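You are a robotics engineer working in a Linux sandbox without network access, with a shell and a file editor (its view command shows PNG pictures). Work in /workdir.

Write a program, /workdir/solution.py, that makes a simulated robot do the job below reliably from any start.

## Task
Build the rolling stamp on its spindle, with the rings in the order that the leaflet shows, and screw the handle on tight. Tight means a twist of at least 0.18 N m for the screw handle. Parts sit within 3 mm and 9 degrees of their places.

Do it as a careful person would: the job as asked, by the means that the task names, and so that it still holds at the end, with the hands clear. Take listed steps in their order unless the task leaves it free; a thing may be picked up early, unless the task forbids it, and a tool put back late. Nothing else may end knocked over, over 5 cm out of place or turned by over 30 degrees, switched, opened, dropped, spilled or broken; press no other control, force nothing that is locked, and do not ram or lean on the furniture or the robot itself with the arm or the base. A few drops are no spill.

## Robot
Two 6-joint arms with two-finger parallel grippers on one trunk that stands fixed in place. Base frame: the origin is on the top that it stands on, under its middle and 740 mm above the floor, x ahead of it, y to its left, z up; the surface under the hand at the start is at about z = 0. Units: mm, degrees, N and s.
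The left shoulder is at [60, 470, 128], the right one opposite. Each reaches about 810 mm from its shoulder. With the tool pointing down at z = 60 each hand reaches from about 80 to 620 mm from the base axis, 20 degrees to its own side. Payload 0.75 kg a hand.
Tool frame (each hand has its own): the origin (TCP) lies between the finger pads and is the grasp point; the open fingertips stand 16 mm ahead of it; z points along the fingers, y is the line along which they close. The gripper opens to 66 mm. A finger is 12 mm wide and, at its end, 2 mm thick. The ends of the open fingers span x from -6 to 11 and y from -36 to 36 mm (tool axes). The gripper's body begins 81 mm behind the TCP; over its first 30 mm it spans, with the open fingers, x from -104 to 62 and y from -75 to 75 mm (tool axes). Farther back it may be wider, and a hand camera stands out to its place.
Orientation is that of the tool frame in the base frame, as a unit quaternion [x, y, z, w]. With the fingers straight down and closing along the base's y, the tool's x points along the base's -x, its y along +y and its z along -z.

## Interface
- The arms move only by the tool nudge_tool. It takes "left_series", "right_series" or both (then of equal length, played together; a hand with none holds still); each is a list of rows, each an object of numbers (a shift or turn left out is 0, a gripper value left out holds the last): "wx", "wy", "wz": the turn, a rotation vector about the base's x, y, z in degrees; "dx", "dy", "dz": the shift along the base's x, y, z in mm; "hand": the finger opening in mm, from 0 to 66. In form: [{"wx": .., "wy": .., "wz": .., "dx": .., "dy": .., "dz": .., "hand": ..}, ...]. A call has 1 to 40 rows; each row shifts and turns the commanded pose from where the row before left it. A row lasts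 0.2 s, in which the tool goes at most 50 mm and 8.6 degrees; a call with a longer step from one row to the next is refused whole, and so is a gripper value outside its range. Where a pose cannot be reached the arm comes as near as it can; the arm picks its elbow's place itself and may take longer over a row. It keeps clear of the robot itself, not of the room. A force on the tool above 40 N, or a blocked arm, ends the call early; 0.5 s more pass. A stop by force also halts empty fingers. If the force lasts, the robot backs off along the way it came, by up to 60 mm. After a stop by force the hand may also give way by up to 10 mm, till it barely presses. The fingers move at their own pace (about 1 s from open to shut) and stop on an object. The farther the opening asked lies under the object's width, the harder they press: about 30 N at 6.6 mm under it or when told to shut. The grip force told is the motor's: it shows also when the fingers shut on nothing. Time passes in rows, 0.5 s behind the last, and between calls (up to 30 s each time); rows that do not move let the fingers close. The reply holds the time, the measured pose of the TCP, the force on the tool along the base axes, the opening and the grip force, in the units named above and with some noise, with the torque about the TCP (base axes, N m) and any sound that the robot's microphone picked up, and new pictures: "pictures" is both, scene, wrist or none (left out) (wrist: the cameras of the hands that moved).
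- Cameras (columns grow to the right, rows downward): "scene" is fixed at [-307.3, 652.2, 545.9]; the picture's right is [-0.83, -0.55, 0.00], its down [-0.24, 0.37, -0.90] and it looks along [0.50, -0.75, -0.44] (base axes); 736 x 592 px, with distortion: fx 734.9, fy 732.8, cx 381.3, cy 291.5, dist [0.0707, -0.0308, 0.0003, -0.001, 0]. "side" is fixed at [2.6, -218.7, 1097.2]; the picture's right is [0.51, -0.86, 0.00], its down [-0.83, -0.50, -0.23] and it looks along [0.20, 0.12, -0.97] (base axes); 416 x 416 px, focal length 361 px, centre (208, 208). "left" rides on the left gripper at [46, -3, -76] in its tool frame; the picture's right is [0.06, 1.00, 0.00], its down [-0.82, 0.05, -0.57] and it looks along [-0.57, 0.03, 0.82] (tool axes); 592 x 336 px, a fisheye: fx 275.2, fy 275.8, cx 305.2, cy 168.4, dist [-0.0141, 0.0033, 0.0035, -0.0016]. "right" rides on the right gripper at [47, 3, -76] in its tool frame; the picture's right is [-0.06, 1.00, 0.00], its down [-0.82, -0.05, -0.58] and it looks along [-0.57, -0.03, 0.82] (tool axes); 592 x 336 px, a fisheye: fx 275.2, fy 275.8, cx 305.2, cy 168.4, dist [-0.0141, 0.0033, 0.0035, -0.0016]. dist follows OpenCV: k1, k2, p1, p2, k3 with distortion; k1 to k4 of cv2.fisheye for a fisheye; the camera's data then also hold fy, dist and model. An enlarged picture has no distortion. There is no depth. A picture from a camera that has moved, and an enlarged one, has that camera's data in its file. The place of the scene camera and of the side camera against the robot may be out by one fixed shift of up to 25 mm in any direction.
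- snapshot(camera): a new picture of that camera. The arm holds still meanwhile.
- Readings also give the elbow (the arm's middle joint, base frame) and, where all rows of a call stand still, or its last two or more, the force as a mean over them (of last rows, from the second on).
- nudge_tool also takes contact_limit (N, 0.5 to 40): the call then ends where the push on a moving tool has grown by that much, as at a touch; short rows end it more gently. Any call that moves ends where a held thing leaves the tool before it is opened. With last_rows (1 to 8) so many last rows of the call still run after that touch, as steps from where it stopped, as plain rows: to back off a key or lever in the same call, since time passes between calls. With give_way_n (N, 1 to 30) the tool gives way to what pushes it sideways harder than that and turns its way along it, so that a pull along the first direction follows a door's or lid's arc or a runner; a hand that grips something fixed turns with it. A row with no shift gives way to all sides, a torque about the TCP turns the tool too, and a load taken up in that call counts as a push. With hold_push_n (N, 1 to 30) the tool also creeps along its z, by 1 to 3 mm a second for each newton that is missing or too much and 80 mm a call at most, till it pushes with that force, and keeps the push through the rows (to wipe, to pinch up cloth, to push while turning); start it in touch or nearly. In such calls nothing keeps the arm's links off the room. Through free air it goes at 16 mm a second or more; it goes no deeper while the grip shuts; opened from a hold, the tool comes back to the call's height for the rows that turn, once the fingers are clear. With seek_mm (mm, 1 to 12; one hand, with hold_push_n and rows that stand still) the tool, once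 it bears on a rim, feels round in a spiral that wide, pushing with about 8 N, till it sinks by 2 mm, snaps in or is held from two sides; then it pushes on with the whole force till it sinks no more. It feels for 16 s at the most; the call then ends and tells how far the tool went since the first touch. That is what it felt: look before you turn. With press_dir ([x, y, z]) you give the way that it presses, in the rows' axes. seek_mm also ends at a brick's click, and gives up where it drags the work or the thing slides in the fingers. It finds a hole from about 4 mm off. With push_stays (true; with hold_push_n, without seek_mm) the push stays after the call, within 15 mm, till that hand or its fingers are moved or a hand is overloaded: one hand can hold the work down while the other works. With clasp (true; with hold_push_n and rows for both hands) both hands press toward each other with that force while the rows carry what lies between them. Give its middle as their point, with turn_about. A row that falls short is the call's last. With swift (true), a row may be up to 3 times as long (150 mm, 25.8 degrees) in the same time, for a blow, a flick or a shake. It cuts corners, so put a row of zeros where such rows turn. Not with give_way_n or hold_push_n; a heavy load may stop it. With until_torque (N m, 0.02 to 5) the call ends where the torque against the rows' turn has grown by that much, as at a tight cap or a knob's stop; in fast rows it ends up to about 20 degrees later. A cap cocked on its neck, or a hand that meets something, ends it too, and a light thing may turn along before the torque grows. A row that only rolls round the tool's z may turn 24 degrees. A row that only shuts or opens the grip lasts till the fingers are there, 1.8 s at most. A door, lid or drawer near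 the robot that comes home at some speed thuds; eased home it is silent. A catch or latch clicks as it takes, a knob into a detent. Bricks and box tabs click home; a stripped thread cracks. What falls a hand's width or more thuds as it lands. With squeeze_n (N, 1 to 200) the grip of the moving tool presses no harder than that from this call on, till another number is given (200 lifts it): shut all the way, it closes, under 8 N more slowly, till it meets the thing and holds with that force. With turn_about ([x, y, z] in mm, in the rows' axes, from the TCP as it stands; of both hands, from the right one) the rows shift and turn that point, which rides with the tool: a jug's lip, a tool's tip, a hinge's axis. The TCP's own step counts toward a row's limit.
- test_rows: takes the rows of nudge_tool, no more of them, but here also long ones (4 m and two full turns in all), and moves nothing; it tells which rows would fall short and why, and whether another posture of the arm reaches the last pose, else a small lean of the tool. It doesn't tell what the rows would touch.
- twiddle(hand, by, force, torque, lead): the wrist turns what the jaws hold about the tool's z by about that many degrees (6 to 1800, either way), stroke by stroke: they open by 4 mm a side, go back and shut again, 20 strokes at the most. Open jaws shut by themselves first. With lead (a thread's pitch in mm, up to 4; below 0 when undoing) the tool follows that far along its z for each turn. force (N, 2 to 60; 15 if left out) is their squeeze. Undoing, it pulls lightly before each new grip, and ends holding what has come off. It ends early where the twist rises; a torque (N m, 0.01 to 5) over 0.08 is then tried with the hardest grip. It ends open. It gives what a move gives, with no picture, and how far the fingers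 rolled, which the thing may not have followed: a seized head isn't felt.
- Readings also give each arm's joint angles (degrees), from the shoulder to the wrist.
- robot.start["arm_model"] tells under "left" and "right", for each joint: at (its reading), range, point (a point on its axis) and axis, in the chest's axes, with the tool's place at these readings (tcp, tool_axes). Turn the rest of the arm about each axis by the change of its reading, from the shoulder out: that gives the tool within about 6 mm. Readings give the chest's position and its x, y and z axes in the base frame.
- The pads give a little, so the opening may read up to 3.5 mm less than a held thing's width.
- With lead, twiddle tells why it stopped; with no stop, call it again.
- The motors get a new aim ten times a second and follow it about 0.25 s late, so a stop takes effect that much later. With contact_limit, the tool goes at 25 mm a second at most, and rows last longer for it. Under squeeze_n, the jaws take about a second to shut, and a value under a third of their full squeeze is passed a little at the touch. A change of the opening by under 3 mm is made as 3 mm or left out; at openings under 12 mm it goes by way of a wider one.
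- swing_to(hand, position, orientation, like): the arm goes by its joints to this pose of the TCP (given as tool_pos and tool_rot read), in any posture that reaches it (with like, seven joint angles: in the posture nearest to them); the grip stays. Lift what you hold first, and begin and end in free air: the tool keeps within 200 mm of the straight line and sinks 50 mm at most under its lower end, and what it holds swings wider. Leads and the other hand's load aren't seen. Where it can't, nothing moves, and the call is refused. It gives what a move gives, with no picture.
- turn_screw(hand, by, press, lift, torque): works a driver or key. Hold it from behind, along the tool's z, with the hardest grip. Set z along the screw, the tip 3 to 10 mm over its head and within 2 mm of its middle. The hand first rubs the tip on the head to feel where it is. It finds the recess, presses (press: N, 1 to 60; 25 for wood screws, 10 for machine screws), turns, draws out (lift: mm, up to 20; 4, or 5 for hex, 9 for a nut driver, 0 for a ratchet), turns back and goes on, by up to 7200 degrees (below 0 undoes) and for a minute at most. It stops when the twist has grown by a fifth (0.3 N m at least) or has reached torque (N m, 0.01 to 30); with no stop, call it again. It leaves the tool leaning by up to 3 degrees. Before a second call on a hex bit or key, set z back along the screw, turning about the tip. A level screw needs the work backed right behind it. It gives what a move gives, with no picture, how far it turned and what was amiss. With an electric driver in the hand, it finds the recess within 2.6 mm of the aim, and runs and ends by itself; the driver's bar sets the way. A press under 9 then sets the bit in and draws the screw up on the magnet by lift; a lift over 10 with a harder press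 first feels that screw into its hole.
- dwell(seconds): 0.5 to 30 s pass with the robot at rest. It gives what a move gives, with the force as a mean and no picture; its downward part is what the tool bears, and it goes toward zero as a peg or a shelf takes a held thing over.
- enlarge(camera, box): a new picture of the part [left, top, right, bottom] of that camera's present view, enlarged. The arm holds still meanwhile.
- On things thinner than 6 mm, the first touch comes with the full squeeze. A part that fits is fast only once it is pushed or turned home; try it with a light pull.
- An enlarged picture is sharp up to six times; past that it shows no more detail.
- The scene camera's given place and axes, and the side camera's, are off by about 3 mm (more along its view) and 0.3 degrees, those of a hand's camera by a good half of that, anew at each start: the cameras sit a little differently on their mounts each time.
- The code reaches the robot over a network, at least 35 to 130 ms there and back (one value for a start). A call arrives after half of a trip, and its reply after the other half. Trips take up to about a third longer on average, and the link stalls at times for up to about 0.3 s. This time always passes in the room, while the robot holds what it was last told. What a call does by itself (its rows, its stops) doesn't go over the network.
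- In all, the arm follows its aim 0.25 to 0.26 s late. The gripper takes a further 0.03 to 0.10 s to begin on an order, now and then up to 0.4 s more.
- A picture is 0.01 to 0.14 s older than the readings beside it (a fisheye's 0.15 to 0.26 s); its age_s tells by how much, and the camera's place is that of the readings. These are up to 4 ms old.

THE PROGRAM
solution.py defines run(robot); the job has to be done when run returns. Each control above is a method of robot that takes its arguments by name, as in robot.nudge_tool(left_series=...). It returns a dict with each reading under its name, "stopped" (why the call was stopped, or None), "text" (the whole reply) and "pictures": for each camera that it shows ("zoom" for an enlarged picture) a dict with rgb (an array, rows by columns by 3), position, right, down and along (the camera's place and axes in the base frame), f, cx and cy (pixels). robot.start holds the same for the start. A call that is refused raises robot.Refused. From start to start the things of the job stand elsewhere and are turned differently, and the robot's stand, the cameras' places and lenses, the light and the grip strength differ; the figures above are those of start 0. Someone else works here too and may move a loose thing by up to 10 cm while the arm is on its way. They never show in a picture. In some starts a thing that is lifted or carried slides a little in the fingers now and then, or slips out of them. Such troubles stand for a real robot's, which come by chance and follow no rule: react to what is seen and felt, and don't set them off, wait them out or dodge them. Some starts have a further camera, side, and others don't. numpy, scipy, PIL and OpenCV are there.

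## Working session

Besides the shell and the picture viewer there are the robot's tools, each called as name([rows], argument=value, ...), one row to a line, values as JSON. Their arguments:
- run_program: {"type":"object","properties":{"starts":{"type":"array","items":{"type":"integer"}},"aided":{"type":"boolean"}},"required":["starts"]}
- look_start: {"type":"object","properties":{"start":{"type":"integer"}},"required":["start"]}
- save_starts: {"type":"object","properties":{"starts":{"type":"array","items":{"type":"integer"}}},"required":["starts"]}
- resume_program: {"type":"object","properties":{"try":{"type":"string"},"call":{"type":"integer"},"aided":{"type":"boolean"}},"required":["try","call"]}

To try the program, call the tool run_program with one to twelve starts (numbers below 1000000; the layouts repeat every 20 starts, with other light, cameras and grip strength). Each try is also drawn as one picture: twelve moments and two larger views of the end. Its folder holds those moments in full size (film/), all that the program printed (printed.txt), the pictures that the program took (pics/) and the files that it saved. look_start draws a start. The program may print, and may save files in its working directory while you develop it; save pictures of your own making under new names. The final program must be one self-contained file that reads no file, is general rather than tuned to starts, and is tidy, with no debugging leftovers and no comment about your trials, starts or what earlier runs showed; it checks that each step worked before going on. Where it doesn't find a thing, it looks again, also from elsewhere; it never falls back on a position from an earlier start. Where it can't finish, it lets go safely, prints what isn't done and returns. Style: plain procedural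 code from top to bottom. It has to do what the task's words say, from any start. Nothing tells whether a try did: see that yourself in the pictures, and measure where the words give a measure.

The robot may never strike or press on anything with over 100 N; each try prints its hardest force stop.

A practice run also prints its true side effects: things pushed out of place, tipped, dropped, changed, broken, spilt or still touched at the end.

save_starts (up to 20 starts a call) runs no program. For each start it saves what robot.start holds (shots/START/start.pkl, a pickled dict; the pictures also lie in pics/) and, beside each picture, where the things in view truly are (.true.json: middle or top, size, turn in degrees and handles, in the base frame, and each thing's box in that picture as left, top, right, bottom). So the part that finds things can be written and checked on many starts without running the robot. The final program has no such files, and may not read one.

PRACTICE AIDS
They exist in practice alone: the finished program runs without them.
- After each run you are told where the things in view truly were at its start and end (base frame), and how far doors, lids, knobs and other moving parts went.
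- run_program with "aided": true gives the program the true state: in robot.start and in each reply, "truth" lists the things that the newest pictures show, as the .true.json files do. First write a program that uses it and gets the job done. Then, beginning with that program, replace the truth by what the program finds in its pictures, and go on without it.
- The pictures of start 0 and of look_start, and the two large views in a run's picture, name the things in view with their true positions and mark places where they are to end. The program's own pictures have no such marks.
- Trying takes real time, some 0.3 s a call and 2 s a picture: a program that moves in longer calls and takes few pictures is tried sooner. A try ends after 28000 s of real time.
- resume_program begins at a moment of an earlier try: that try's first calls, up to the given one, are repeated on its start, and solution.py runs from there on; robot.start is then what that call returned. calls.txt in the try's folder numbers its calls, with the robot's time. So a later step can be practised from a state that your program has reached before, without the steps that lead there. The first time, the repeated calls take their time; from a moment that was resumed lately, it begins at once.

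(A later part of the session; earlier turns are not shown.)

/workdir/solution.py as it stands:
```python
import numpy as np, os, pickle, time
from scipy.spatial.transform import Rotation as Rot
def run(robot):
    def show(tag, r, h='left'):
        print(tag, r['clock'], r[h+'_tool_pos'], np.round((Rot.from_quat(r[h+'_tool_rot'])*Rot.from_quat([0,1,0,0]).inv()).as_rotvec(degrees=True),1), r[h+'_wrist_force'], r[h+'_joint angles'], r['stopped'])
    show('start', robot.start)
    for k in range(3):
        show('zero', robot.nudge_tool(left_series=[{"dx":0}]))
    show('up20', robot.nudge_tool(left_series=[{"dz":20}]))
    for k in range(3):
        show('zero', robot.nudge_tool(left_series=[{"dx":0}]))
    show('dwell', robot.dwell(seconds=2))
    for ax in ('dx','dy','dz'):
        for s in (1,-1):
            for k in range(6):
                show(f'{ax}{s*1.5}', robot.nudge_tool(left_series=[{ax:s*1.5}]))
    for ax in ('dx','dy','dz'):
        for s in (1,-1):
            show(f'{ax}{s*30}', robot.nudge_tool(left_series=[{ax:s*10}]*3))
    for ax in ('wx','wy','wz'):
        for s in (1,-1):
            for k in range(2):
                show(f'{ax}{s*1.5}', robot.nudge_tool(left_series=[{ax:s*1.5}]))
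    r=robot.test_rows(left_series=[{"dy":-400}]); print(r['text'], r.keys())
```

```bash
cd /workdir; cat $(ls -d runs/* | tail -1)/printed.txt | cut -c1-400
```

```text
start 0.0 [288.7, 205.9, 286.8] [0.5 0.3 0. ] [0.2, 0.6, -0.3] [49.1, -0.5, 0.0, 79.3, 0.0, 101.7, 49.0] None
zero 0.8 [288.6, 205.8, 286.8] [0.3 0.3 0. ] [-0.7, -0.1, -2.0] [49.1, -0.5, 0.0, 79.3, 0.0, 101.7, 49.0] None
zero 1.6 [288.7, 205.9, 286.8] [0.3 0.3 0. ] [-0.3, 0.5, -1.8] [49.1, -0.5, 0.0, 79.3, 0.0, 101.7, 49.0] None
zero 2.5 [288.7, 205.9, 286.9] [0.3 0.3 0. ] [-0.8, 0.2, -1.5] [49.1, -0.5, 0.0, 79.3, 0.0, 101.7, 49.0] None
up20 3.4 [287.1, 208.3, 307.6] [0.1 0.1 0. ] [-8.2, 8.5, -9.0] [49.0, -0.3, 0.0, 75.1, 0.0, 105.5, 49.0] None
zero 4.2 [287.1, 208.0, 308.6] [0.1 0.1 0. ] [-7.1, 8.8, -8.8] [49.0, -0.3, 0.0, 74.8, 0.0, 105.7, 49.0] None
zero 5.0 [287.2, 208.0, 308.7] [0.1 0.1 0. ] [-6.4, 7.7, -8.4] [49.0, -0.2, 0.0, 74.8, 0.0, 105.7, 49.0] None
zero 5.9 [287.2, 207.9, 308.9] [0.1 0.1 0. ] [-6.3, 7.1, -7.5] [49.0, -0.2, 0.0, 74.7, 0.0, 105.7, 49.0] None
dwell 8.5 [287.4, 207.7, 309.0] [0.1 0.1 0. ] [-5.7, 6.0, -6.8] [49.0, -0.2, 0.0, 74.6, 0.1, 105.7, 49.0] None
dx1.5 9.4 [288.5, 207.8, 307.6] [0.2 0.2 0. ] [-8.2, 8.3, -8.9] [48.9, 0.1, 0.0, 74.6, 0.1, 105.7, 48.8] None
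dx1.5 10.2 [290.7, 207.3, 308.4] [0.1 0.1 0. ] [-7.2, 8.5, -10.2] [48.7, 0.3, 0.0, 74.1, 0.1, 105.8, 48.7] None
dx1.5 11.1 [291.6, 206.6, 308.1] [0.2 0.2 0. ] [-8.5, 8.3, -10.4] [48.7, 0.6, 0.0, 73.9, 0.1, 105.8, 48.6] None
dx1.5 11.9 [293.2, 206.2, 308.8] [0.1 0.1 0. ] [-8.5, 9.0, -9.4] [48.5, 0.9, 0.0, 73.4, 0.1, 106.0, 48.5] None
dx1.5 12.8 [294.6, 206.4, 309.1] [0.2 0.2 0. ] [-8.1, 8.6, -9.5] [48.3, 1.1, 0.0, 73.0, 0.1, 106.2, 48.3] None
dx1.5 13.6 [295.4, 206.9, 309.6] [0.1 0.2 0. ] [-7.1, 7.0, -8.3] [48.2, 1.1, 0.0, 73.0, 0.1, 106.2, 48.1] None
dx-1.5 14.5 [295.5, 206.9, 309.8] [0.1 0.2 0. ] [-4.3, 4.5, -3.5] [48.1, 1.1, 0.0, 72.9, 0.1, 106.2, 48.1] None
dx-1.5 15.3 [295.5, 206.9, 309.8] [0.1 0.2 0. ] [-2.5, 4.9, -2.8] [48.1, 1.1, 0.0, 72.9, 0.1, 106.2, 48.1] None
dx-1.5 16.2 [294.4, 206.2, 309.3] [0.1 0.2 0. ] [4.9, -3.8, 6.7] [48.4, 1.1, 0.0, 72.9, 0.1, 106.2, 48.3] None
dx-1.5 17.0 [293.5, 205.3, 309.2] [0.2 0.2 0. ] [4.7, -4.2, 5.1] [48.6, 1.1, 0.0, 73.0, 0.1, 106.2, 48.5] None
dx-1.5 17.9 [292.0, 205.3, 306.5] [0.6 0.6 0. ] [6.9, -7.0, 8.1] [48.8, 1.1, 0.0, 73.6, 0.1, 106.2, 48.7] None
dx-1.5 18.8 [290.8, 204.7, 305.1] [0.7 0.6 0. ] [7.0, -7.1, 7.8] [49.0, 1.1, 0.0, 73.8, 0.1, 106.0, 48.9] None
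dy1.5 19.6 [290.3, 205.0, 304.0] [0.8 0.8 0. ] [7.0, -8.2, 8.3] [49.0, 1.1, 0.0, 74.1, 0.1, 106.0, 48.9] None
dy1.5 20.4 [290.7, 205.9, 303.0] [1.  0.9 0. ] [7.5, -9.4, 7.8] [48.8, 1.1, 0.0, 74.3, 0.1, 106.0, 48.8] None
dy1.5 21.3 [290.4, 206.4, 300.7] [1.1 1.1 0. ] [8.6, -10.7, 8.9] [48.8, 1.0, 0.0, 74.8, 0.1, 105.8, 48.8] None
dy1.5 22.1 [291.0, 207.7, 301.5] [1.1 1.  0. ] [8.7, -10.9, 8.3] [48.6, 0.9, 0.0, 74.9, 0.1, 105.8, 48.6] None
dy1.5 23.0 [290.7, 209.6, 300.9] [1.1 1.1 0. ] [8.9, -11.7, 8.0] [48.4, 0.6, 0.0, 75.3, 0.1, 105.8, 48.4] None
dy1.5 23.9 [291.2, 211.0, 300.7] [1.1 1.1 0. ] [8.1, -10.8, 9.0] [48.3, 0.5, 0.0, 75.5, 0.1, 105.7, 48.2] None
dy-1.5 24.8 [291.1, 211.1, 300.7] [1.1 1.1 0. ] [5.5, -7.0, 4.6] [48.2, 0.4, 0.0, 75.5, 0.1, 105.7, 48.2] None
dy-1.5 25.7 [291.0, 211.1, 300.8] [1.1 1.1 0. ] [3.6, -3.7, 0.8] [48.3, 0.4, 0.0, 75.5, 0.1, 105.7, 48.2] None
dy-1.5 26.5 [290.7, 210.3, 301.7] [1.  0.9 0. ] [-3.0, 4.1, -8.7] [48.3, 0.4, 0.0, 75.3, 0.1, 105.7, 48.3] None
dy-1.5 27.4 [290.5, 209.6, 302.8] [0.9 0.8 0. ] [-3.7, 4.6, -7.3] [48.4, 0.4, 0.0, 75.2, 0.1, 105.7, 48.4] None
dy-1.5 28.2 [290.3, 208.6, 304.9] [0.6 0.6 0. ] [-4.9, 6.2, -7.9] [48.6, 0.4, 0.0, 74.8, 0.1, 105.8, 48.6] None
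dy-1.5 29.1 [289.6, 207.8, 305.4] [0.6 0.6 0. ] [-3.4, 5.6, -6.4] [48.7, 0.4, 0.0, 74.7, 0.1, 105.8, 48.7] None
dz1.5 29.9 [289.5, 207.5, 306.2] [0.5 0.5 0. ] [-4.4, 6.7, -8.0] [48.8, 0.4, 0.0, 74.5, 0.1, 105.8, 48.8] None
dz1.5 30.8 [289.1, 207.9, 307.6] [0.5 0.5 0. ] [-5.5, 7.3, -9.2] [48.8, 0.4, 0.0, 74.2, 0.1, 106.2, 48.8] None
dz1.5 31.6 [289.0, 208.1, 310.6] [0.5 0.3 0. ] [-6.0, 7.2, -9.8] [48.8, 0.4, 0.0, 73.7, 0.1, 106.6, 48.8] None
dz1.5 32.5 [288.5, 208.3, 311.6] [0.5 0.3 0. ] [-5.9, 7.8, -8.6] [48.8, 0.4, 0.0, 73.4, 0.1, 106.8, 48.8] None
dz1.5 33.3 [287.9, 208.4, 314.1] [0.3 0.3 0. ] [-5.7, 7.3, -9.3] [48.9, 0.4, 0.0, 72.9, 0.1, 107.2, 48.9] None
dz1.5 34.2 [288.0, 207.7, 318.1] [0.1 0.2 0. ] [-6.6, 8.2, -10.0] [48.9, 0.5, 0.0, 72.0, 0.1, 107.7, 48.9] None
dz-1.5 35.0 [288.2, 207.5, 318.2] [0.1 0.1 0. ] [2.3, -2.0, 4.2] [48.9, 0.5, 0.0, 71.9, 0.1, 107.7, 48.9] None
dz-1.5 35.9 [288.7, 207.1, 316.1] [0.  0.1 0. ] [3.6, -3.1, 6.4] [48.9, 0.5, 0.0, 72.3, 0.1, 107.3, 48.9] None
dz-1.5 36.8 [288.8, 207.0, 314.2] [0.2 0.2 0. ] [3.2, -3.2, 7.3] [48.9, 0.5, 0.0, 72.8, 0.1, 107.0, 48.9] None
dz-1.5 37.6 [288.9, 206.6, 311.2] [0.2 0.3 0. ] [4.1, -5.3, 6.5] [49.0, 0.5, 0.0, 73.3, 0.1, 106.6, 48.9] None
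dz-1.5 38.5 [289.2, 206.3, 310.7] [0.2 0.3 0. ] [3.4, -4.9, 7.0] [49.0, 0.5, 0.0, 73.4, 0.1, 106.4, 48.9] None
dz-1.5 39.3 [289.2, 206.3, 307.6] [0.5 0.3 0. ] [3.6, -5.6, 7.4] [48.9, 0.5, 0.0, 74.0, 0.1, 106.0, 48.9] None
dx30 40.5 [317.5, 207.6, 308.4] [0.2 0.3 0. ] [-9.5, 9.3, -11.0] [45.5, 4.1, 0.0, 69.4, 0.1, 106.8, 45.5] None
dx-30 41.8 [293.2, 203.1, 301.2] [1.3 1.1 0. ] [9.3, -10.2, 8.4] [48.8, 1.9, 0.0, 73.6, 0.1, 106.2, 48.8] None
dy30 43.0 [292.1, 231.9, 302.6] [1.1 1.1 0. ] [8.5, -10.2, 7.9] [45.7, -2.4, 0.0, 78.6, 0.1, 105.4, 45.6] None
dy-30 44.3 [289.9, 209.1, 307.8] [0.1 0.2 0. ] [-6.5, 8.6, -9.6] [48.6, -0.1, 0.0, 74.7, 0.1, 105.6, 48.6] None
dz30 45.5 [289.8, 208.1, 337.5] [0.1 0.2 0. ] [-8.6, 9.2, -11.6] [48.7, 2.2, 0.0, 66.0, 0.1, 112.1, 48.7] None
dz-30 46.8 [292.5, 203.5, 300.7] [1.3 1.3 0. ] [9.7, -10.3, 8.9] [48.8, 1.8, 0.0, 73.9, 0.1, 106.0, 48.8] None
wx1.5 47.6 [290.6, 205.0, 300.9] [2.2 0.8 0. ] [-2.7, 4.5, -7.9] [49.4, 1.7, 0.0, 74.0, -0.8, 106.6, 49.1] None
wx1.5 48.5 [288.6, 207.1, 306.2] [ 3.2  0.3 -0.1] [-6.7, 8.5, -10.1] [50.0, 1.7, 0.0, 72.9, -1.9, 108.0, 49.3] None
wx-1.5 49.3 [289.7, 204.5, 306.5] [ 2.3  0.2 -0.1] [4.0, -6.1, 6.2] [49.9, 1.7, 0.0, 72.8, -1.4, 107.3, 49.3] None
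wx-1.5 50.2 [291.4, 202.1, 301.7] [ 1.1  0.8 -0.1] [8.6, -10.8, 9.1] [49.2, 1.7, 0.0, 73.7, -0.1, 106.0, 49.1] None
wy1.5 51.0 [289.8, 204.5, 302.1] [ 1.1  2.1 -0.1] [-1.8, 2.1, -7.4] [48.6, 1.7, 0.0, 73.7, 1.0, 106.8, 48.7] None
wy1.5 51.9 [288.4, 205.8, 303.8] [ 0.7  3.2 -0.1] [-5.6, 5.0, -8.9] [48.1, 1.7, 0.0, 73.4, 2.0, 107.5, 48.5] None
wy-1.5 52.7 [289.4, 205.3, 303.8] [ 0.8  2.5 -0.1] [4.1, -2.6, 3.1] [48.3, 1.7, 0.0, 73.4, 1.4, 107.2, 48.5] None
wy-1.5 53.6 [291.4, 203.1, 300.8] [ 1.   1.4 -0.2] [8.6, -9.9, 7.9] [48.9, 1.7, 0.0, 74.0, 0.4, 106.0, 48.7] None
wz1.5 54.4 [291.8, 203.3, 300.7] [1.1 1.1 1.4] [6.5, -6.8, 6.4] [48.9, 1.6, 0.0, 74.0, 0.2, 106.0, 50.3] None
wz1.5 55.3 [291.9, 203.6, 300.8] [1.1 1.  2.9] [4.1, -4.8, 0.8] [49.0, 1.6, 0.0, 74.0, 0.0, 105.9, 51.8] None
wz-1.5 56.1 [291.9, 203.7, 301.1] [1.3 0.9 1.9] [4.2, -3.4, 0.8] [49.0, 1.6, 0.0, 74.0, -0.1, 105.9, 50.9] None
wz-1.5 57.0 [291.7, 203.5, 300.8] [1.3 0.9 0.5] [8.8, -10.4, 8.3] [49.0, 1.6, 0.0, 74.1, -0.1, 105.9, 49.5] None
left hand would fall short: row 1 (row 1: joint 5 at its end (1 is at the shoulder); short by 252.0 mm and 0.0 degrees; no clear posture reaches the last pose from here) dict_keys(['stopped', 'text', 'left hand would fall short', 'pictures'])
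```

```bash
cd /workdir; mkdir -p dev; cat > dev/lib0.py <<'EOF'
import numpy as np, cv2, pickle, os, time
from scipy.spatial.transform import Rotation as Rot
from scipy.optimize import least_squares
JOINTS=[0,1,3,4,5,6]
def unit(v):
    v=np.asarray(v,float); return v/np.linalg.norm(v,axis=-1,keepdims=True)
def rotv(v): return Rot.from_rotvec(np.asarray(v,float),degrees=True).as_matrix()
def vrot(R): return Rot.from_matrix(R).as_rotvec(degrees=True)
def frame(R,p):
    T=np.eye(4); T[:3,:3]=R; T[:3,3]=p; return T
def inv(T): return frame(T[:3,:3].T,-T[:3,:3].T@T[:3,3])
def app(T,P): return np.asarray(P,float)@T[:3,:3].T+T[:3,3]
def arm_of(start,h):
    m=start['arm_model'][h]; c=np.array(start['chest position'],float)
    c=np.array([0,0,c[2]])
    u,_,vt=np.linalg.svd(np.array(m['tool_axes'],float).T)
    return dict(at=np.array(m['at'])[JOINTS],rng=np.array(m['range'])[JOINTS],pt=np.array(m['point'])[JOINTS]+c,ax=unit(np.array(m['axis'])[JOINTS]),T=frame(u@vt,np.array(m['tcp'])+c))
def fk(a,q,jac=False):
    T=np.eye(4); P=[];A=[]
    Rs=Rot.from_rotvec(a['ax']*(np.asarray(q)-a['at'])[:,None],degrees=True).as_matrix()
    for j in range(6):
        P.append(app(T,a['pt'][j])); A.append(T[:3,:3]@a['ax'][j])
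        T=T@frame(Rs[j],a['pt'][j]-Rs[j]@a['pt'][j])
    T=T@a['T']
    if not jac: return T
    P=np.array(P);A=np.array(A)
    return T,np.vstack([np.cross(A,T[:3,3]-P).T*np.pi/180,A.T])
def ik(a,T,q0,n=60):
    q=np.array(q0,float)
    W=np.array([1,1,1,4,4,4.])
    for i in range(n):
        F,J=fk(a,q,True)
        e=np.r_[T[:3,3]-F[:3,3],vrot(T[:3,:3]@F[:3,:3].T)]*W
        if np.abs(e).max()<0.005: break
        J=J*W[:,None]
        d=np.linalg.solve(J.T@J+0.02*np.eye(6),J.T@e)
        q=np.clip(q+d*min(1,15/np.abs(d).max()),a['rng'][:,0],a['rng'][:,1])
    return q,np.abs(e).max()
def tool(r,h): return frame(Rot.from_quat(r[h+'_tool_rot']).as_matrix(),r[h+'_tool_pos'])
def joints(r,h): return np.array(r[h+'_joint angles'])[JOINTS]
def aim(yaw,tilt):
    return rotv([0,0,yaw])@rotv([0,-tilt,0])@np.diag([-1.,1,-1])
def cam_frame(p):
    u,_,vt=np.linalg.svd(np.c_[p['right'],p['down'],p['along']]); return frame(u@vt,p['position'])
def project(p,X):
    X=np.asarray(X,float); f=np.array([p['f'],p.get('fy',p['f'])]); c=np.array([p['cx'],p['cy']])
    if p.get('model')=='fisheye':
        r=np.maximum(np.hypot(X[...,0],X[...,1]),1e-9); t=np.arctan2(r,X[...,2]); k=p['dist']; t2=t*t
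        return X[...,:2]*(t*(1+t2*(k[0]+t2*(k[1]+t2*(k[2]+t2*k[3]))))/r)[...,None]*f+c
    x=X[...,:2]/np.maximum(X[...,2:],1e-6)
    if p.get('model')=='radial':
        k=p['dist']; r2=(x*x).sum(-1); a,b=x[...,0],x[...,1]
        x=x*(1+r2*(k[0]+r2*(k[1]+r2*k[4])))[...,None]+np.stack([2*k[2]*a*b+k[3]*(r2+2*a*a),k[2]*(r2+2*b*b)+2*k[3]*a*b],-1)
    return x*f+c
def rays(p,uv):
    uv=np.asarray(uv,float); x=(uv-[p['cx'],p['cy']])/[p['f'],p.get('fy',p['f'])]
    if p.get('model')=='fisheye':
        d=np.maximum(np.hypot(x[...,0],x[...,1]),1e-9); t=d.copy(); k=p['dist']
        for i in range(6):
            t2=t*t; t=d/(1+t2*(k[0]+t2*(k[1]+t2*(k[2]+t2*k[3]))))
        return np.concatenate([x*(np.sin(t)/d)[...,None],np.cos(t)[...,None]],-1)
    X=np.concatenate([x,np.ones(x.shape[:-1]+(1,))],-1)
    if p.get('model')=='radial':
        for i in range(8): X[...,:2]+=(uv-project(p,X))/[p['f'],p['fy']]
    return unit(X)
def row(A,B):
    d=B[:3,3]-A[:3,3]; w=vrot(B[:3,:3]@A[:3,:3].T)
    return dict(dx=float(d[0]),dy=float(d[1]),dz=float(d[2]),wx=float(w[0]),wy=float(w[1]),wz=float(w[2]))
S={}
def init(robot):
    S['robot']=robot; S['r']=robot.start; S['log']=[]
    for h in ('left','right'):
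        S[h]=arm_of(robot.start,h); S[h]['cmd']=tool(robot.start,h)
def send(h,poses,hand=None,**kw):
    a=S[h]; rows=[]; A=a['cmd']
    for B in poses:
        rows.append(row(A,B)); A=B
        if hand is not None: rows[-1]['hand']=hand
    for i in range(0,len(rows),40):
        S['r']=S['robot'].nudge_tool(**{h+'_series':rows[i:i+40]},**kw)
        if S['r']['stopped']: print('STOP',S['r']['stopped'])
    a['cmd']=A
    return S['r']
def line(A,B,mm=35,deg=7):
    d=B[:3,3]-A[:3,3]; w=vrot(B[:3,:3]@A[:3,:3].T)
    n=int(max(1,np.ceil(np.linalg.norm(d)/mm),np.ceil(np.linalg.norm(w)/deg)))
    return [frame(rotv(w*k/n)@A[:3,:3],A[:3,3]+d*k/n) for k in range(1,n+1)]
def go(h,T,mm=35,deg=7,**kw): return send(h,line(S[h]['cmd'],T,mm,deg),**kw)
def lag(h):
    a=S[h]; q=joints(S['r'],h)
    q1,_=ik(a,tool(S['r'],h),q); q2,_=ik(a,a['cmd'],q); return q2-q1
def keep(tag,r=None):
    r=r or S['r']; S['log'].append((tag,{k:v for k,v in r.items() if k!='text'})); return r
def save():
    pickle.dump(dict(start=S['robot'].start,log=S['log']),open('log.pkl','wb'))
EOF
cat > dev/e1.py <<'EOF'
def run(robot):
    init(robot); h='left'; a=S[h]
    np.set_printoptions(precision=2,suppress=True,linewidth=200)
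    go('right',frame(aim(0,0),[300,-470,326]))
    rng=np.random.default_rng(0)
    sh=np.array([60,470.])
    n=0
    while n<26:
        tgt=np.array([rng.uniform(190,260),rng.uniform(190,240),20])
        az=np.degrees(np.arctan2(*(tgt[:2]-sh)[::-1]))
        yaw=az+rng.uniform(-50,70); tilt=rng.uniform(-25,30)
        R=aim(yaw,tilt); d=rng.uniform(170,300)
        look=R@unit([-0.38,0,0.92])
        p=tgt-look*d-R@np.array([46,0,-76.])
        T=frame(R,p)
        if p[2]<90 or p[1]<150 and p[2]<250: continue
        q,e=ik(a,T,joints(S['r'],h))
        if e>0.1 or q[2]<20 or abs(q[3])>80 or q[4]>120 or q[4]<20: continue
        r=go(h,T,pictures='wrist'); keep('view'); n+=1
        print(n,q,'lag',lag(h),'fk',(fk(a,joints(r,h))[:3,3]-tool(r,h)[:3,3]),r['pictures'].keys())
    T=frame(aim(-50,10),[190,270,140]); q0,e=ik(a,T,joints(S['r'],h))
    for j in range(6):
        for s in (1,-1):
            go(h,fk(a,q0+s*5*np.eye(6)[j])); go(h,T); keep('hyst',robot.nudge_tool(left_series=[{'dx':0}],pictures='wrist'))
            print(j,s,lag(h))
    save()
EOF
cat dev/lib0.py dev/e1.py > solution.py
```

```text
(no output)
```

run_program(starts=[0,20,40], aided=true)

```text
start 0: the program ran to its end; ended at 102 s after 63 calls; force stops 0; side effects: none; picture: runs/004_start0/film.png
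truly, at the start (base frame, mm): red stamp ring middle [235.0, 255.0, 16.0], turned -90.0 degrees; white spacer middle [155.0, -120.0, 13.0], turned 90.0 degrees; blue stamp ring middle [155.0, 160.0, 16.0], turned -73.0 degrees; white spacer middle [141.0, -234.0, 13.0], turned -42.0 degrees; yellow stamp ring middle [345.0, 339.0, 16.0], turned -9.0 degrees; white spacer middle [235.0, -120.0, 13.0], turned 90.0 degrees; green stamp ring middle [235.0, 160.0, 16.0], turned -39.0 degrees; white spacer middle [-19.0, -99.0, 4.0], turned 100.0 degrees; orange stamp ring middle [155.0, 255.0, 16.0], turned -22.0 degrees; white spacer middle [358.0, 71.0, 13.0], turned -32.0 degrees; purple stamp ring middle [359.0, 209.0, 16.0], turned -67.0 degrees; screw handle middle [350.0, -283.0, 27.0], turned -75.0 degrees; stamp spindle middle [225.0, 20.0, 114.0], turned -90.0 degrees; rolling stamp work board middle [265.0, 20.0, 25.0], turned -90.0 degrees; rolling stamp leaflet middle [546.0, 8.0, 133.0], turned -90.0 degrees
truly, at the end (base frame, mm): red stamp ring middle [235.0, 255.0, 16.0], turned -90.0 degrees; white spacer middle [155.0, -120.0, 13.0], turned 90.0 degrees; blue stamp ring middle [155.0, 160.0, 16.0], turned -73.0 degrees; white spacer middle [141.0, -234.0, 13.0], turned -42.0 degrees; yellow stamp ring middle [345.0, 339.0, 16.0], turned -9.0 degrees; white spacer middle [235.0, -120.0, 13.0], turned 90.0 degrees; green stamp ring middle [235.0, 160.0, 16.0], turned -39.0 degrees; white spacer middle [-19.0, -99.0, 4.0], turned 100.0 degrees; orange stamp ring middle [155.0, 255.0, 16.0], turned -22.0 degrees; white spacer middle [358.0, 71.0, 13.0], turned -32.0 degrees; purple stamp ring middle [359.0, 209.0, 16.0], turned -67.0 degrees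; screw handle middle [350.0, -283.0, 27.0], turned -75.0 degrees; stamp spindle middle [225.0, 20.0, 114.0], turned -90.0 degrees; rolling stamp work board middle [265.0, 20.0, 25.0], turned -90.0 degrees; rolling stamp leaflet middle [546.0, 8.0, 133.0], turned -90.0 degrees
] dict_keys(['left'])
12 [ 56.27  -1.83 116.37   8.26  75.07  37.6 ] lag [ 0.74 -0.68 -0.07 -0.31 -0.23  0.58] fk [-0.01  0.09  0.  ] dict_keys(['left'])
13 [ 49.67 -15.06 125.09   5.7   65.56 -51.27] lag [ 0.39 -1.2   0.41 -0.76 -1.27  0.85] fk [0.22 0.11 0.09] dict_keys(['left'])
14 [ 56.57  -2.45 115.13   4.71  69.64  61.09] lag [-0.08  1.47 -1.71  0.44  0.84  0.25] fk [-0.12  0.08  0.08] dict_keys(['left'])
15 [ 59.15 -51.64 152.9   -5.09  51.66  10.83] lag [ 0.34  0.5   0.38 -0.98 -1.2   1.27] fk [ 0.12 -0.29  0.14] dict_keys(['left'])
16 [ 95.27  -7.21 123.55 -26.91  74.17 117.2 ] lag [-0.41  1.61 -1.4   0.89 -0.22  0.1 ] fk [-0.1   0.29 -0.31] dict_keys(['left'])
17 [ 64.88 -31.3  139.44  -8.88  55.49  27.99] lag [ 0.39  0.35 -0.26 -0.83 -0.2   1.19] fk [ 0.18  0.15 -0.2 ] dict_keys(['left'])
18 [ 43.6   -3.   101.43  14.68  93.24  51.31] lag [-0.24  1.47 -1.21  0.4   0.31  0.16] fk [ 0.04  0.19 -0.11] dict_keys(['left'])
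19 [  4.74 -23.88 126.17  22.78  79.95 -97.93] lag [ 0.9  -0.72  0.96 -0.06 -1.79  0.87] fk [ 0.01 -0.07  0.13] dict_keys(['left'])
20 [ 91.19  -5.27 112.59 -23.59  79.61 109.45] lag [-0.33  0.86 -0.92  0.6   0.06  0.43] fk [0.16 0.09 0.01] dict_keys(['left'])
21 [ 89.39 -16.82 135.64 -29.7   58.67  92.08] lag [-1.03 -0.03  0.06  0.14 -1.09 -0.41] fk [-0.14  0.1   0.01] dict_keys(['left'])
22 [43.99  0.82 97.92 17.06 96.46 48.36] lag [-0.06  1.52 -1.53  0.4   0.49  0.21] fk [-0.08  0.28 -0.12] dict_keys(['left'])
23 [ 49.89  10.78  84.77  11.53 105.75  29.03] lag [ 0.61  1.44 -1.73 -0.35  0.48  0.03] fk [ 0.06  0.12 -0.37] dict_keys(['left'])
24 [ 31.11 -20.61 140.3   24.14  53.72 -78.93] lag [ 1.31 -0.67  0.68 -0.29 -2.4   1.1 ] fk [ 0.14  0.01 -0.1 ] dict_keys(['left'])
25 [ 71.15 -11.09 121.93  -6.2   68.03  80.09] lag [-0.24  1.8  -1.62  0.53  0.42 -0.04] fk [-0.21  0.11 -0.14] dict_keys(['left'])
26 [ 62.43  -0.55 109.68  -5.7   88.18 -17.52] lag [ 0.66  1.22 -0.9  -1.04 -0.37  0.66] fk [ 0.06 -0.1  -0.41] dict_keys(['left'])
0 1 [ 0.5   0.61 -0.4  -0.9  -0.57  1.34]
0 -1 [ 1.5   0.73 -0.5  -1.02 -0.59  1.72]
1 1 [ 1.09  0.33 -0.68 -1.01 -0.52  1.4 ]
1 -1 [ 0.97  2.23 -0.7  -0.92 -0.55  1.47]
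2 1 [ 1.02  1.62 -1.17 -0.89 -0.71  1.5 ]
2 -1 [ 1.32  1.1   0.4  -1.08 -0.61  2.02]
3 1 [ 0.99  1.03 -0.01 -1.04 -0.39  1.78]
3 -1 [ 0.96  1.08 -0.21 -0.54 -0.39  1.57]
4 1 [ 1.25  1.05 -0.45 -1.12 -0.89  1.92]
4 -1 [ 1.2   1.03 -0.47 -1.15 -0.02  2.02]
5 1 [ 0.99  1.06 -0.57 -1.1  -0.22  1.39]
5 -1 [ 0.97  1.02 -0.5  -0.89 -0.52  1.81]

start 20: the program ran to its end; ended at 98 s after 63 calls; force stops 0; side effects: none; picture: runs/004_start20/film.png
truly, at the start (base frame, mm): red stamp ring middle [235.0, 255.0, 16.0], turned -90.0 degrees; white spacer middle [155.0, -120.0, 13.0], turned 90.0 degrees; blue stamp ring middle [155.0, 160.0, 16.0], turned -73.0 degrees; white spacer middle [141.0, -234.0, 13.0], turned -42.0 degrees; yellow stamp ring middle [345.0, 339.0, 16.0], turned -9.0 degrees; white spacer middle [235.0, -120.0, 13.0], turned 90.0 degrees; green stamp ring middle [235.0, 160.0, 16.0], turned -39.0 degrees; white spacer middle [-19.0, -99.0, 4.0], turned 100.0 degrees; orange stamp ring middle [155.0, 255.0, 16.0], turned -22.0 degrees; white spacer middle [358.0, 71.0, 13.0], turned -32.0 degrees; purple stamp ring middle [359.0, 209.0, 16.0], turned -67.0 degrees; screw handle middle [350.0, -283.0, 27.0], turned -75.0 degrees; stamp spindle middle [225.0, 20.0, 114.0], turned -90.0 degrees; rolling stamp work board middle [265.0, 20.0, 25.0], turned -90.0 degrees; rolling stamp leaflet middle [546.0, 8.0, 133.0], turned -90.0 degrees
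truly, at the end (base frame, mm): red stamp ring middle [235.0, 255.0, 16.0], turned -90.0 degrees; white spacer middle [155.0, -120.0, 13.0], turned 90.0 degrees; blue stamp ring middle [155.0, 160.0, 16.0], turned -73.0 degrees; white spacer middle [141.0, -234.0, 13.0], turned -42.0 degrees; yellow stamp ring middle [345.0, 339.0, 16.0], turned -9.0 degrees; white spacer middle [235.0, -120.0, 13.0], turned 90.0 degrees; green stamp ring middle [235.0, 160.0, 16.0], turned -39.0 degrees; white spacer middle [-19.0, -99.0, 4.0], turned 100.0 degrees; orange stamp ring middle [155.0, 255.0, 16.0], turned -22.0 degrees; white spacer middle [358.0, 71.0, 13.0], turned -32.0 degrees; purple stamp ring middle [359.0, 209.0, 16.0], turned -67.0 degrees; screw handle middle [350.0, -283.0, 27.0], turned -75.0 degrees; stamp spindle middle [225.0, 20.0, 114.0], turned -90.0 degrees; rolling stamp work board middle [265.0, 20.0, 25.0], turned -90.0 degrees; rolling stamp leaflet middle [546.0, 8.0, 133.0], turned -90.0 degrees
ict_keys(['left'])
12 [ 56.26  -1.83 116.4    8.27  75.06  37.59] lag [ 0.42 -0.82 -0.57 -0.24  0.29  0.2 ] fk [ 0.03 -0.13  0.31] dict_keys(['left'])
13 [ 49.67 -15.04 125.09   5.71  65.55 -51.27] lag [ 0.79 -1.28  0.31 -1.03 -1.13  1.3 ] fk [-0.12 -0.55  0.14] dict_keys(['left'])
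14 [ 56.57  -2.45 115.16   4.72  69.63  61.09] lag [-0.07  1.2  -1.4   0.42  0.4   0.13] fk [ 0.14  0.17 -0.42] dict_keys(['left'])
15 [ 59.13 -51.63 152.92  -5.07  51.64  10.79] lag [ 0.68  0.61  0.35 -1.15 -1.09  1.47] fk [ 0.08 -0.1   0.28] dict_keys(['left'])
16 [ 95.28  -7.22 123.58 -26.91  74.16 117.22] lag [-0.55  1.17 -1.45  0.74 -0.05  0.22] fk [-0.03  0.1  -0.37] dict_keys(['left'])
17 [ 64.87 -31.29 139.46  -8.86  55.47  27.98] lag [-0.04  0.63 -0.33 -0.41 -0.4   0.6 ] fk [ 0.05 -0.37  0.44] dict_keys(['left'])
18 [ 43.6   -3.01 101.47  14.69  93.22  51.3 ] lag [-0.25  1.5  -1.79  0.27  0.97  0.54] fk [ 0.26 -0.53  0.17] dict_keys(['left'])
19 [  4.76 -23.85 126.17  22.79  79.93 -97.92] lag [ 0.81 -0.77  0.85  0.07 -1.53  0.52] fk [ 0.1   0.26 -0.21] dict_keys(['left'])
20 [ 91.2   -5.28 112.63 -23.58  79.6  109.46] lag [-0.49  1.14 -1.26  0.67 -0.02  0.03] fk [ 0.09 -0.09 -0.04] dict_keys(['left'])
21 [ 89.4  -16.83 135.67 -29.7   58.66  92.09] lag [-1.08 -0.3   0.    0.2  -0.91 -0.97] fk [-0.07 -0.33  0.66] dict_keys(['left'])
22 [43.98  0.82 97.96 17.07 96.44 48.34] lag [-0.05  1.56 -1.57  0.46  0.77  0.04] fk [ 0.23  0.04 -0.06] dict_keys(['left'])
23 [ 49.88  10.77  84.8   11.53 105.74  29.02] lag [ 0.46  1.3  -1.79 -0.32  0.79 -0.07] fk [0.4  0.05 0.19] dict_keys(['left'])
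24 [ 31.11 -20.57 140.3   24.15  53.7  -78.94] lag [ 0.82 -0.68  0.8   0.18 -2.31  0.68] fk [ 0.02  0.19 -0.1 ] dict_keys(['left'])
25 [ 71.15 -11.09 121.97  -6.19  68.01  80.09] lag [ 0.05  1.59 -1.56  0.2   0.4   0.38] fk [ 0.07 -0.2   0.22] dict_keys(['left'])
26 [ 62.43  -0.53 109.69  -5.69  88.17 -17.52] lag [ 0.48  1.26 -1.3  -0.92  0.03  0.59] fk [-0.38 -0.29 -0.08] dict_keys(['left'])
0 1 [ 0.64  0.37 -0.3  -0.96 -0.69  1.61]
0 -1 [ 1.5   0.95 -0.6  -0.97 -0.6   1.85]
1 1 [ 1.26  0.01 -0.62 -1.15 -0.62  1.88]
1 -1 [ 1.34  1.84 -0.61 -1.13 -0.44  1.91]
2 1 [ 0.89  1.51 -1.34 -0.94 -0.53  1.49]
2 -1 [ 1.07  1.45  0.02 -1.01 -0.59  1.59]
3 1 [ 0.86  1.54 -0.61 -1.53 -0.41  1.73]
3 -1 [ 0.65  1.43 -0.58 -0.37 -0.43  1.2 ]
4 1 [ 1.16  1.42 -0.69 -1.25 -0.81  1.87]
4 -1 [ 0.81  1.49 -0.78 -0.94  0.17  1.2 ]
5 1 [ 0.92  1.4  -0.72 -0.85 -0.27  1.28]
5 -1 [ 1.07  1.39 -0.73 -0.92 -0.25  1.92]

start 40: the program ran to its end; ended at 96 s after 63 calls; force stops 0; side effects: none; picture: runs/004_start40/film.png
truly, at the start (base frame, mm): red stamp ring middle [235.0, 255.0, 16.0], turned -90.0 degrees; white spacer middle [155.0, -120.0, 13.0], turned 90.0 degrees; blue stamp ring middle [155.0, 160.0, 16.0], turned -73.0 degrees; white spacer middle [141.0, -234.0, 13.0], turned -42.0 degrees; yellow stamp ring middle [345.0, 339.0, 16.0], turned -9.0 degrees; white spacer middle [235.0, -120.0, 13.0], turned 90.0 degrees; green stamp ring middle [235.0, 160.0, 16.0], turned -39.0 degrees; white spacer middle [-19.0, -99.0, 4.0], turned 100.0 degrees; orange stamp ring middle [155.0, 255.0, 16.0], turned -22.0 degrees; white spacer middle [358.0, 71.0, 13.0], turned -32.0 degrees; purple stamp ring middle [359.0, 209.0, 16.0], turned -67.0 degrees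; screw handle middle [350.0, -283.0, 27.0], turned -75.0 degrees; stamp spindle middle [225.0, 20.0, 114.0], turned -90.0 degrees; rolling stamp work board middle [265.0, 20.0, 25.0], turned -90.0 degrees; rolling stamp leaflet middle [546.0, 8.0, 133.0], turned -90.0 degrees
truly, at the end (base frame, mm): red stamp ring middle [235.0, 255.0, 16.0], turned -90.0 degrees; white spacer middle [155.0, -120.0, 13.0], turned 90.0 degrees; blue stamp ring middle [155.0, 160.0, 16.0], turned -73.0 degrees; white spacer middle [141.0, -234.0, 13.0], turned -42.0 degrees; yellow stamp ring middle [345.0, 339.0, 16.0], turned -9.0 degrees; white spacer middle [235.0, -120.0, 13.0], turned 90.0 degrees; green stamp ring middle [235.0, 160.0, 16.0], turned -39.0 degrees; white spacer middle [-19.0, -99.0, 4.0], turned 100.0 degrees; orange stamp ring middle [155.0, 255.0, 16.0], turned -22.0 degrees; white spacer middle [358.0, 71.0, 13.0], turned -32.0 degrees; purple stamp ring middle [359.0, 209.0, 16.0], turned -67.0 degrees; screw handle middle [350.0, -283.0, 27.0], turned -75.0 degrees; stamp spindle middle [225.0, 20.0, 114.0], turned -90.0 degrees; rolling stamp work board middle [265.0, 20.0, 25.0], turned -90.0 degrees; rolling stamp leaflet middle [546.0, 8.0, 133.0], turned -90.0 degrees
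_keys(['left'])
12 [ 56.26  -1.82 116.37   8.26  75.07  37.6 ] lag [ 0.8  -0.94 -0.13 -0.57  0.    0.65] fk [-0.06 -0.11  0.09] dict_keys(['left'])
13 [ 49.68 -15.06 125.09   5.69  65.56 -51.25] lag [ 0.75 -1.43  0.59 -1.03 -1.26  1.24] fk [-0.05 -0.4   0.35] dict_keys(['left'])
14 [ 56.55  -2.45 115.14   4.71  69.64  61.09] lag [ 0.25  1.43 -1.52  0.07  0.58  0.58] fk [-0.24 -0.36  0.37] dict_keys(['left'])
15 [ 59.15 -51.64 152.91  -5.1   51.65  10.84] lag [ 1.76  0.26  0.48 -1.78 -0.82  2.92] fk [ 0.06 -0.37 -0.03] dict_keys(['left'])
16 [ 95.26  -7.22 123.56 -26.92  74.17 117.21] lag [-0.47  1.36 -1.41  0.79 -0.03  0.21] fk [ 0.06 -0.36 -0.08] dict_keys(['left'])
17 [ 64.87 -31.3  139.45  -8.88  55.48  28.  ] lag [-0.09  0.51 -0.12 -0.4  -0.48  0.6 ] fk [-0.08 -0.11 -0.13] dict_keys(['left'])
18 [ 43.59  -3.   101.44  14.68  93.23  51.3 ] lag [-0.15  1.04 -0.91  0.28  0.38  0.52] fk [ 0.43 -0.21 -0.02] dict_keys(['left'])
19 [  4.75 -23.88 126.17  22.78  79.94 -97.91] lag [ 0.55 -1.04  1.23  0.07 -1.69  0.21] fk [-0.18  0.04 -0.08] dict_keys(['left'])
20 [ 91.18  -5.28 112.61 -23.59  79.61 109.46] lag [-0.44  1.24 -1.27  0.69 -0.06  0.22] fk [ 0.17 -0.13 -0.15] dict_keys(['left'])
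21 [ 89.39 -16.83 135.65 -29.71  58.67  92.09] lag [-0.54 -0.05  0.13 -0.27 -0.87  0.25] fk [-0.39  0.03 -0.28] dict_keys(['left'])
22 [43.97  0.83 97.93 17.05 96.45 48.35] lag [ 0.02  1.02 -0.75  0.48  0.14  0.09] fk [-0.35 -0.12 -0.53] dict_keys(['left'])
23 [ 49.88  10.78  84.76  11.52 105.75  29.03] lag [ 0.58  0.84 -0.74 -0.39 -0.04 -0.22] fk [ 0.07 -0.02 -0.3 ] dict_keys(['left'])
24 [ 31.11 -20.61 140.3   24.13  53.71 -78.91] lag [ 1.03 -1.1   0.78 -0.26 -2.    1.27] fk [-0.02 -0.43  0.19] dict_keys(['left'])
25 [ 71.13 -11.09 121.95  -6.2   68.02  80.09] lag [-0.11  1.51 -1.35  0.74  0.13 -0.08] fk [ 0.07  0.1  -0.02] dict_keys(['left'])
26 [ 62.43  -0.53 109.68  -5.7   88.18 -17.5 ] lag [ 0.62  0.81 -0.89 -1.08 -0.09  0.67] fk [ 0.36  0.07 -0.4 ] dict_keys(['left'])
0 1 [ 0.39  0.16 -0.35 -0.95 -0.27  1.35]
0 -1 [ 1.37  0.25 -0.37 -1.03 -0.48  1.75]
1 1 [ 1.07 -0.19 -0.43 -0.88 -0.47  1.59]
1 -1 [ 1.3   2.1  -0.31 -1.22 -0.68  2.05]
2 1 [ 1.47  1.42 -1.26 -1.21 -0.3   2.27]
2 -1 [ 1.24  1.23 -0.17 -1.1  -0.43  2.05]
3 1 [ 1.1   1.31 -0.49 -1.27 -0.33  1.56]
3 -1 [ 1.18  1.27 -0.4  -1.   -0.55  1.95]
4 1 [ 1.02  1.18 -0.29 -1.06 -0.93  1.77]
4 -1 [ 0.99  1.09 -0.28 -1.07 -0.03  1.69]
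5 1 [ 0.89  1.08 -0.31 -0.99 -0.39  1.04]
5 -1 [ 1.01  1.12 -0.34 -1.04 -0.56  1.8 ]
```

```bash
cd /workdir; cat > dev/an1.py <<'EOF'
import sys; sys.path.insert(0,'/workdir/dev')
from lib0 import *
np.set_printoptions(precision=2,suppress=True,linewidth=200)
L=pickle.load(open('runs/004_start0/log.pkl','rb'))
a=arm_of(L['start'],'left')
import re
lines=[l for l in open('runs/004_start0/printed.txt') if 'lag' in l]
for l,(tag,r) in zip(lines,L['log']):
    q=np.array(re.findall(r'\[(.*?)\]',l)[0].split(),float)
    C=fk(a,q); M=tool(r,'left')
    print(C[:3,3].round(0),C[:3,3]-M[:3,3],vrot(C[:3,:3]@M[:3,:3].T))
ims=[r['pictures']['left']['rgb'][...,::-1] for t,r in L['log'][:26:5]]
cv2.imwrite('v/a.jpg',np.vstack([np.hstack(ims[:3]),np.hstack(ims[3:6])]))
EOF
python3 dev/an1.py
```

```text
[231. 185. 207.] [ 0.01 -0.02 -5.17] [ 0.55 -0.9  -0.91]
[175. 241. 207.] [-0.75  0.05  0.41] [-0.57 -0.32  0.42]
[263. 189. 197.] [ 2.39 -3.16  0.56] [0.38 0.77 0.09]
[188. 247. 156.] [-1.21 -1.71  2.17] [-0.24 -0.79 -0.23]
[128. 239. 163.] [-0.11 -0.4  -0.98] [-0.39 -0.53  0.05]
[134. 222. 164.] [ 1.97 -4.1  -1.55] [0.14 0.7  0.68]
[237. 290. 148.] [ 3.47 -3.38  0.04] [ 0.02 -0.94  0.29]
[124. 218. 115.] [ 1.03 -6.16 -0.36] [0.3  0.33 0.67]
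[211. 220. 152.] [ 5.35 -4.19 -0.54] [0.57 0.2  0.01]
[258. 198. 211.] [ 4.72 -2.73 -0.27] [0.55 0.07 0.21]
[257. 202. 146.] [ 0.97 -0.99  4.22] [-0.52 -0.37  0.73]
[198. 213. 110.] [-1.64 -2.34  3.46] [-0.52 -0.83 -0.28]
[226. 247. 132.] [ 1.83 -1.07  3.68] [-1.04 -1.81  0.32]
[221. 198. 116.] [ 2.54 -5.81  0.24] [0.28 0.68 0.43]
[168. 317. 125.] [ 2.37 -1.26 -2.06] [-0.16 -0.52  0.52]
[123. 200. 122.] [-1.6  -6.83 -2.77] [0.05 0.83 0.8 ]
[184. 266. 132.] [ 1.6  -1.75  0.67] [-0.05 -0.51  0.46]
[243. 226. 197.] [ 4.27 -4.16 -1.63] [0.14 0.69 0.38]
[275. 376. 178.] [-0.05 -2.88 -2.51] [ 0.15 -1.08  0.58]
[132. 170. 160.] [-0.24 -3.98 -0.85] [-0.18  0.53  0.93]
[147. 218. 108.] [ 3.2  -1.69 -0.46] [-0.75  0.35  0.26]
[242. 213. 197.] [ 3.99 -5.16 -0.68] [0.1  0.62 0.18]
[250. 184. 200.] [ 2.23 -6.29 -1.28] [ 0.37 -0.14 -0.72]
[232. 289.  95.] [ 1.02 -3.78 -0.5 ] [-0.4  -1.85  0.43]
[171. 206. 128.] [ 1.83 -6.87 -0.91] [0.4  0.64 0.43]
[208. 230. 140.] [ 3.35 -5.44 -2.43] [ 0.44 -1.09 -0.41]
```

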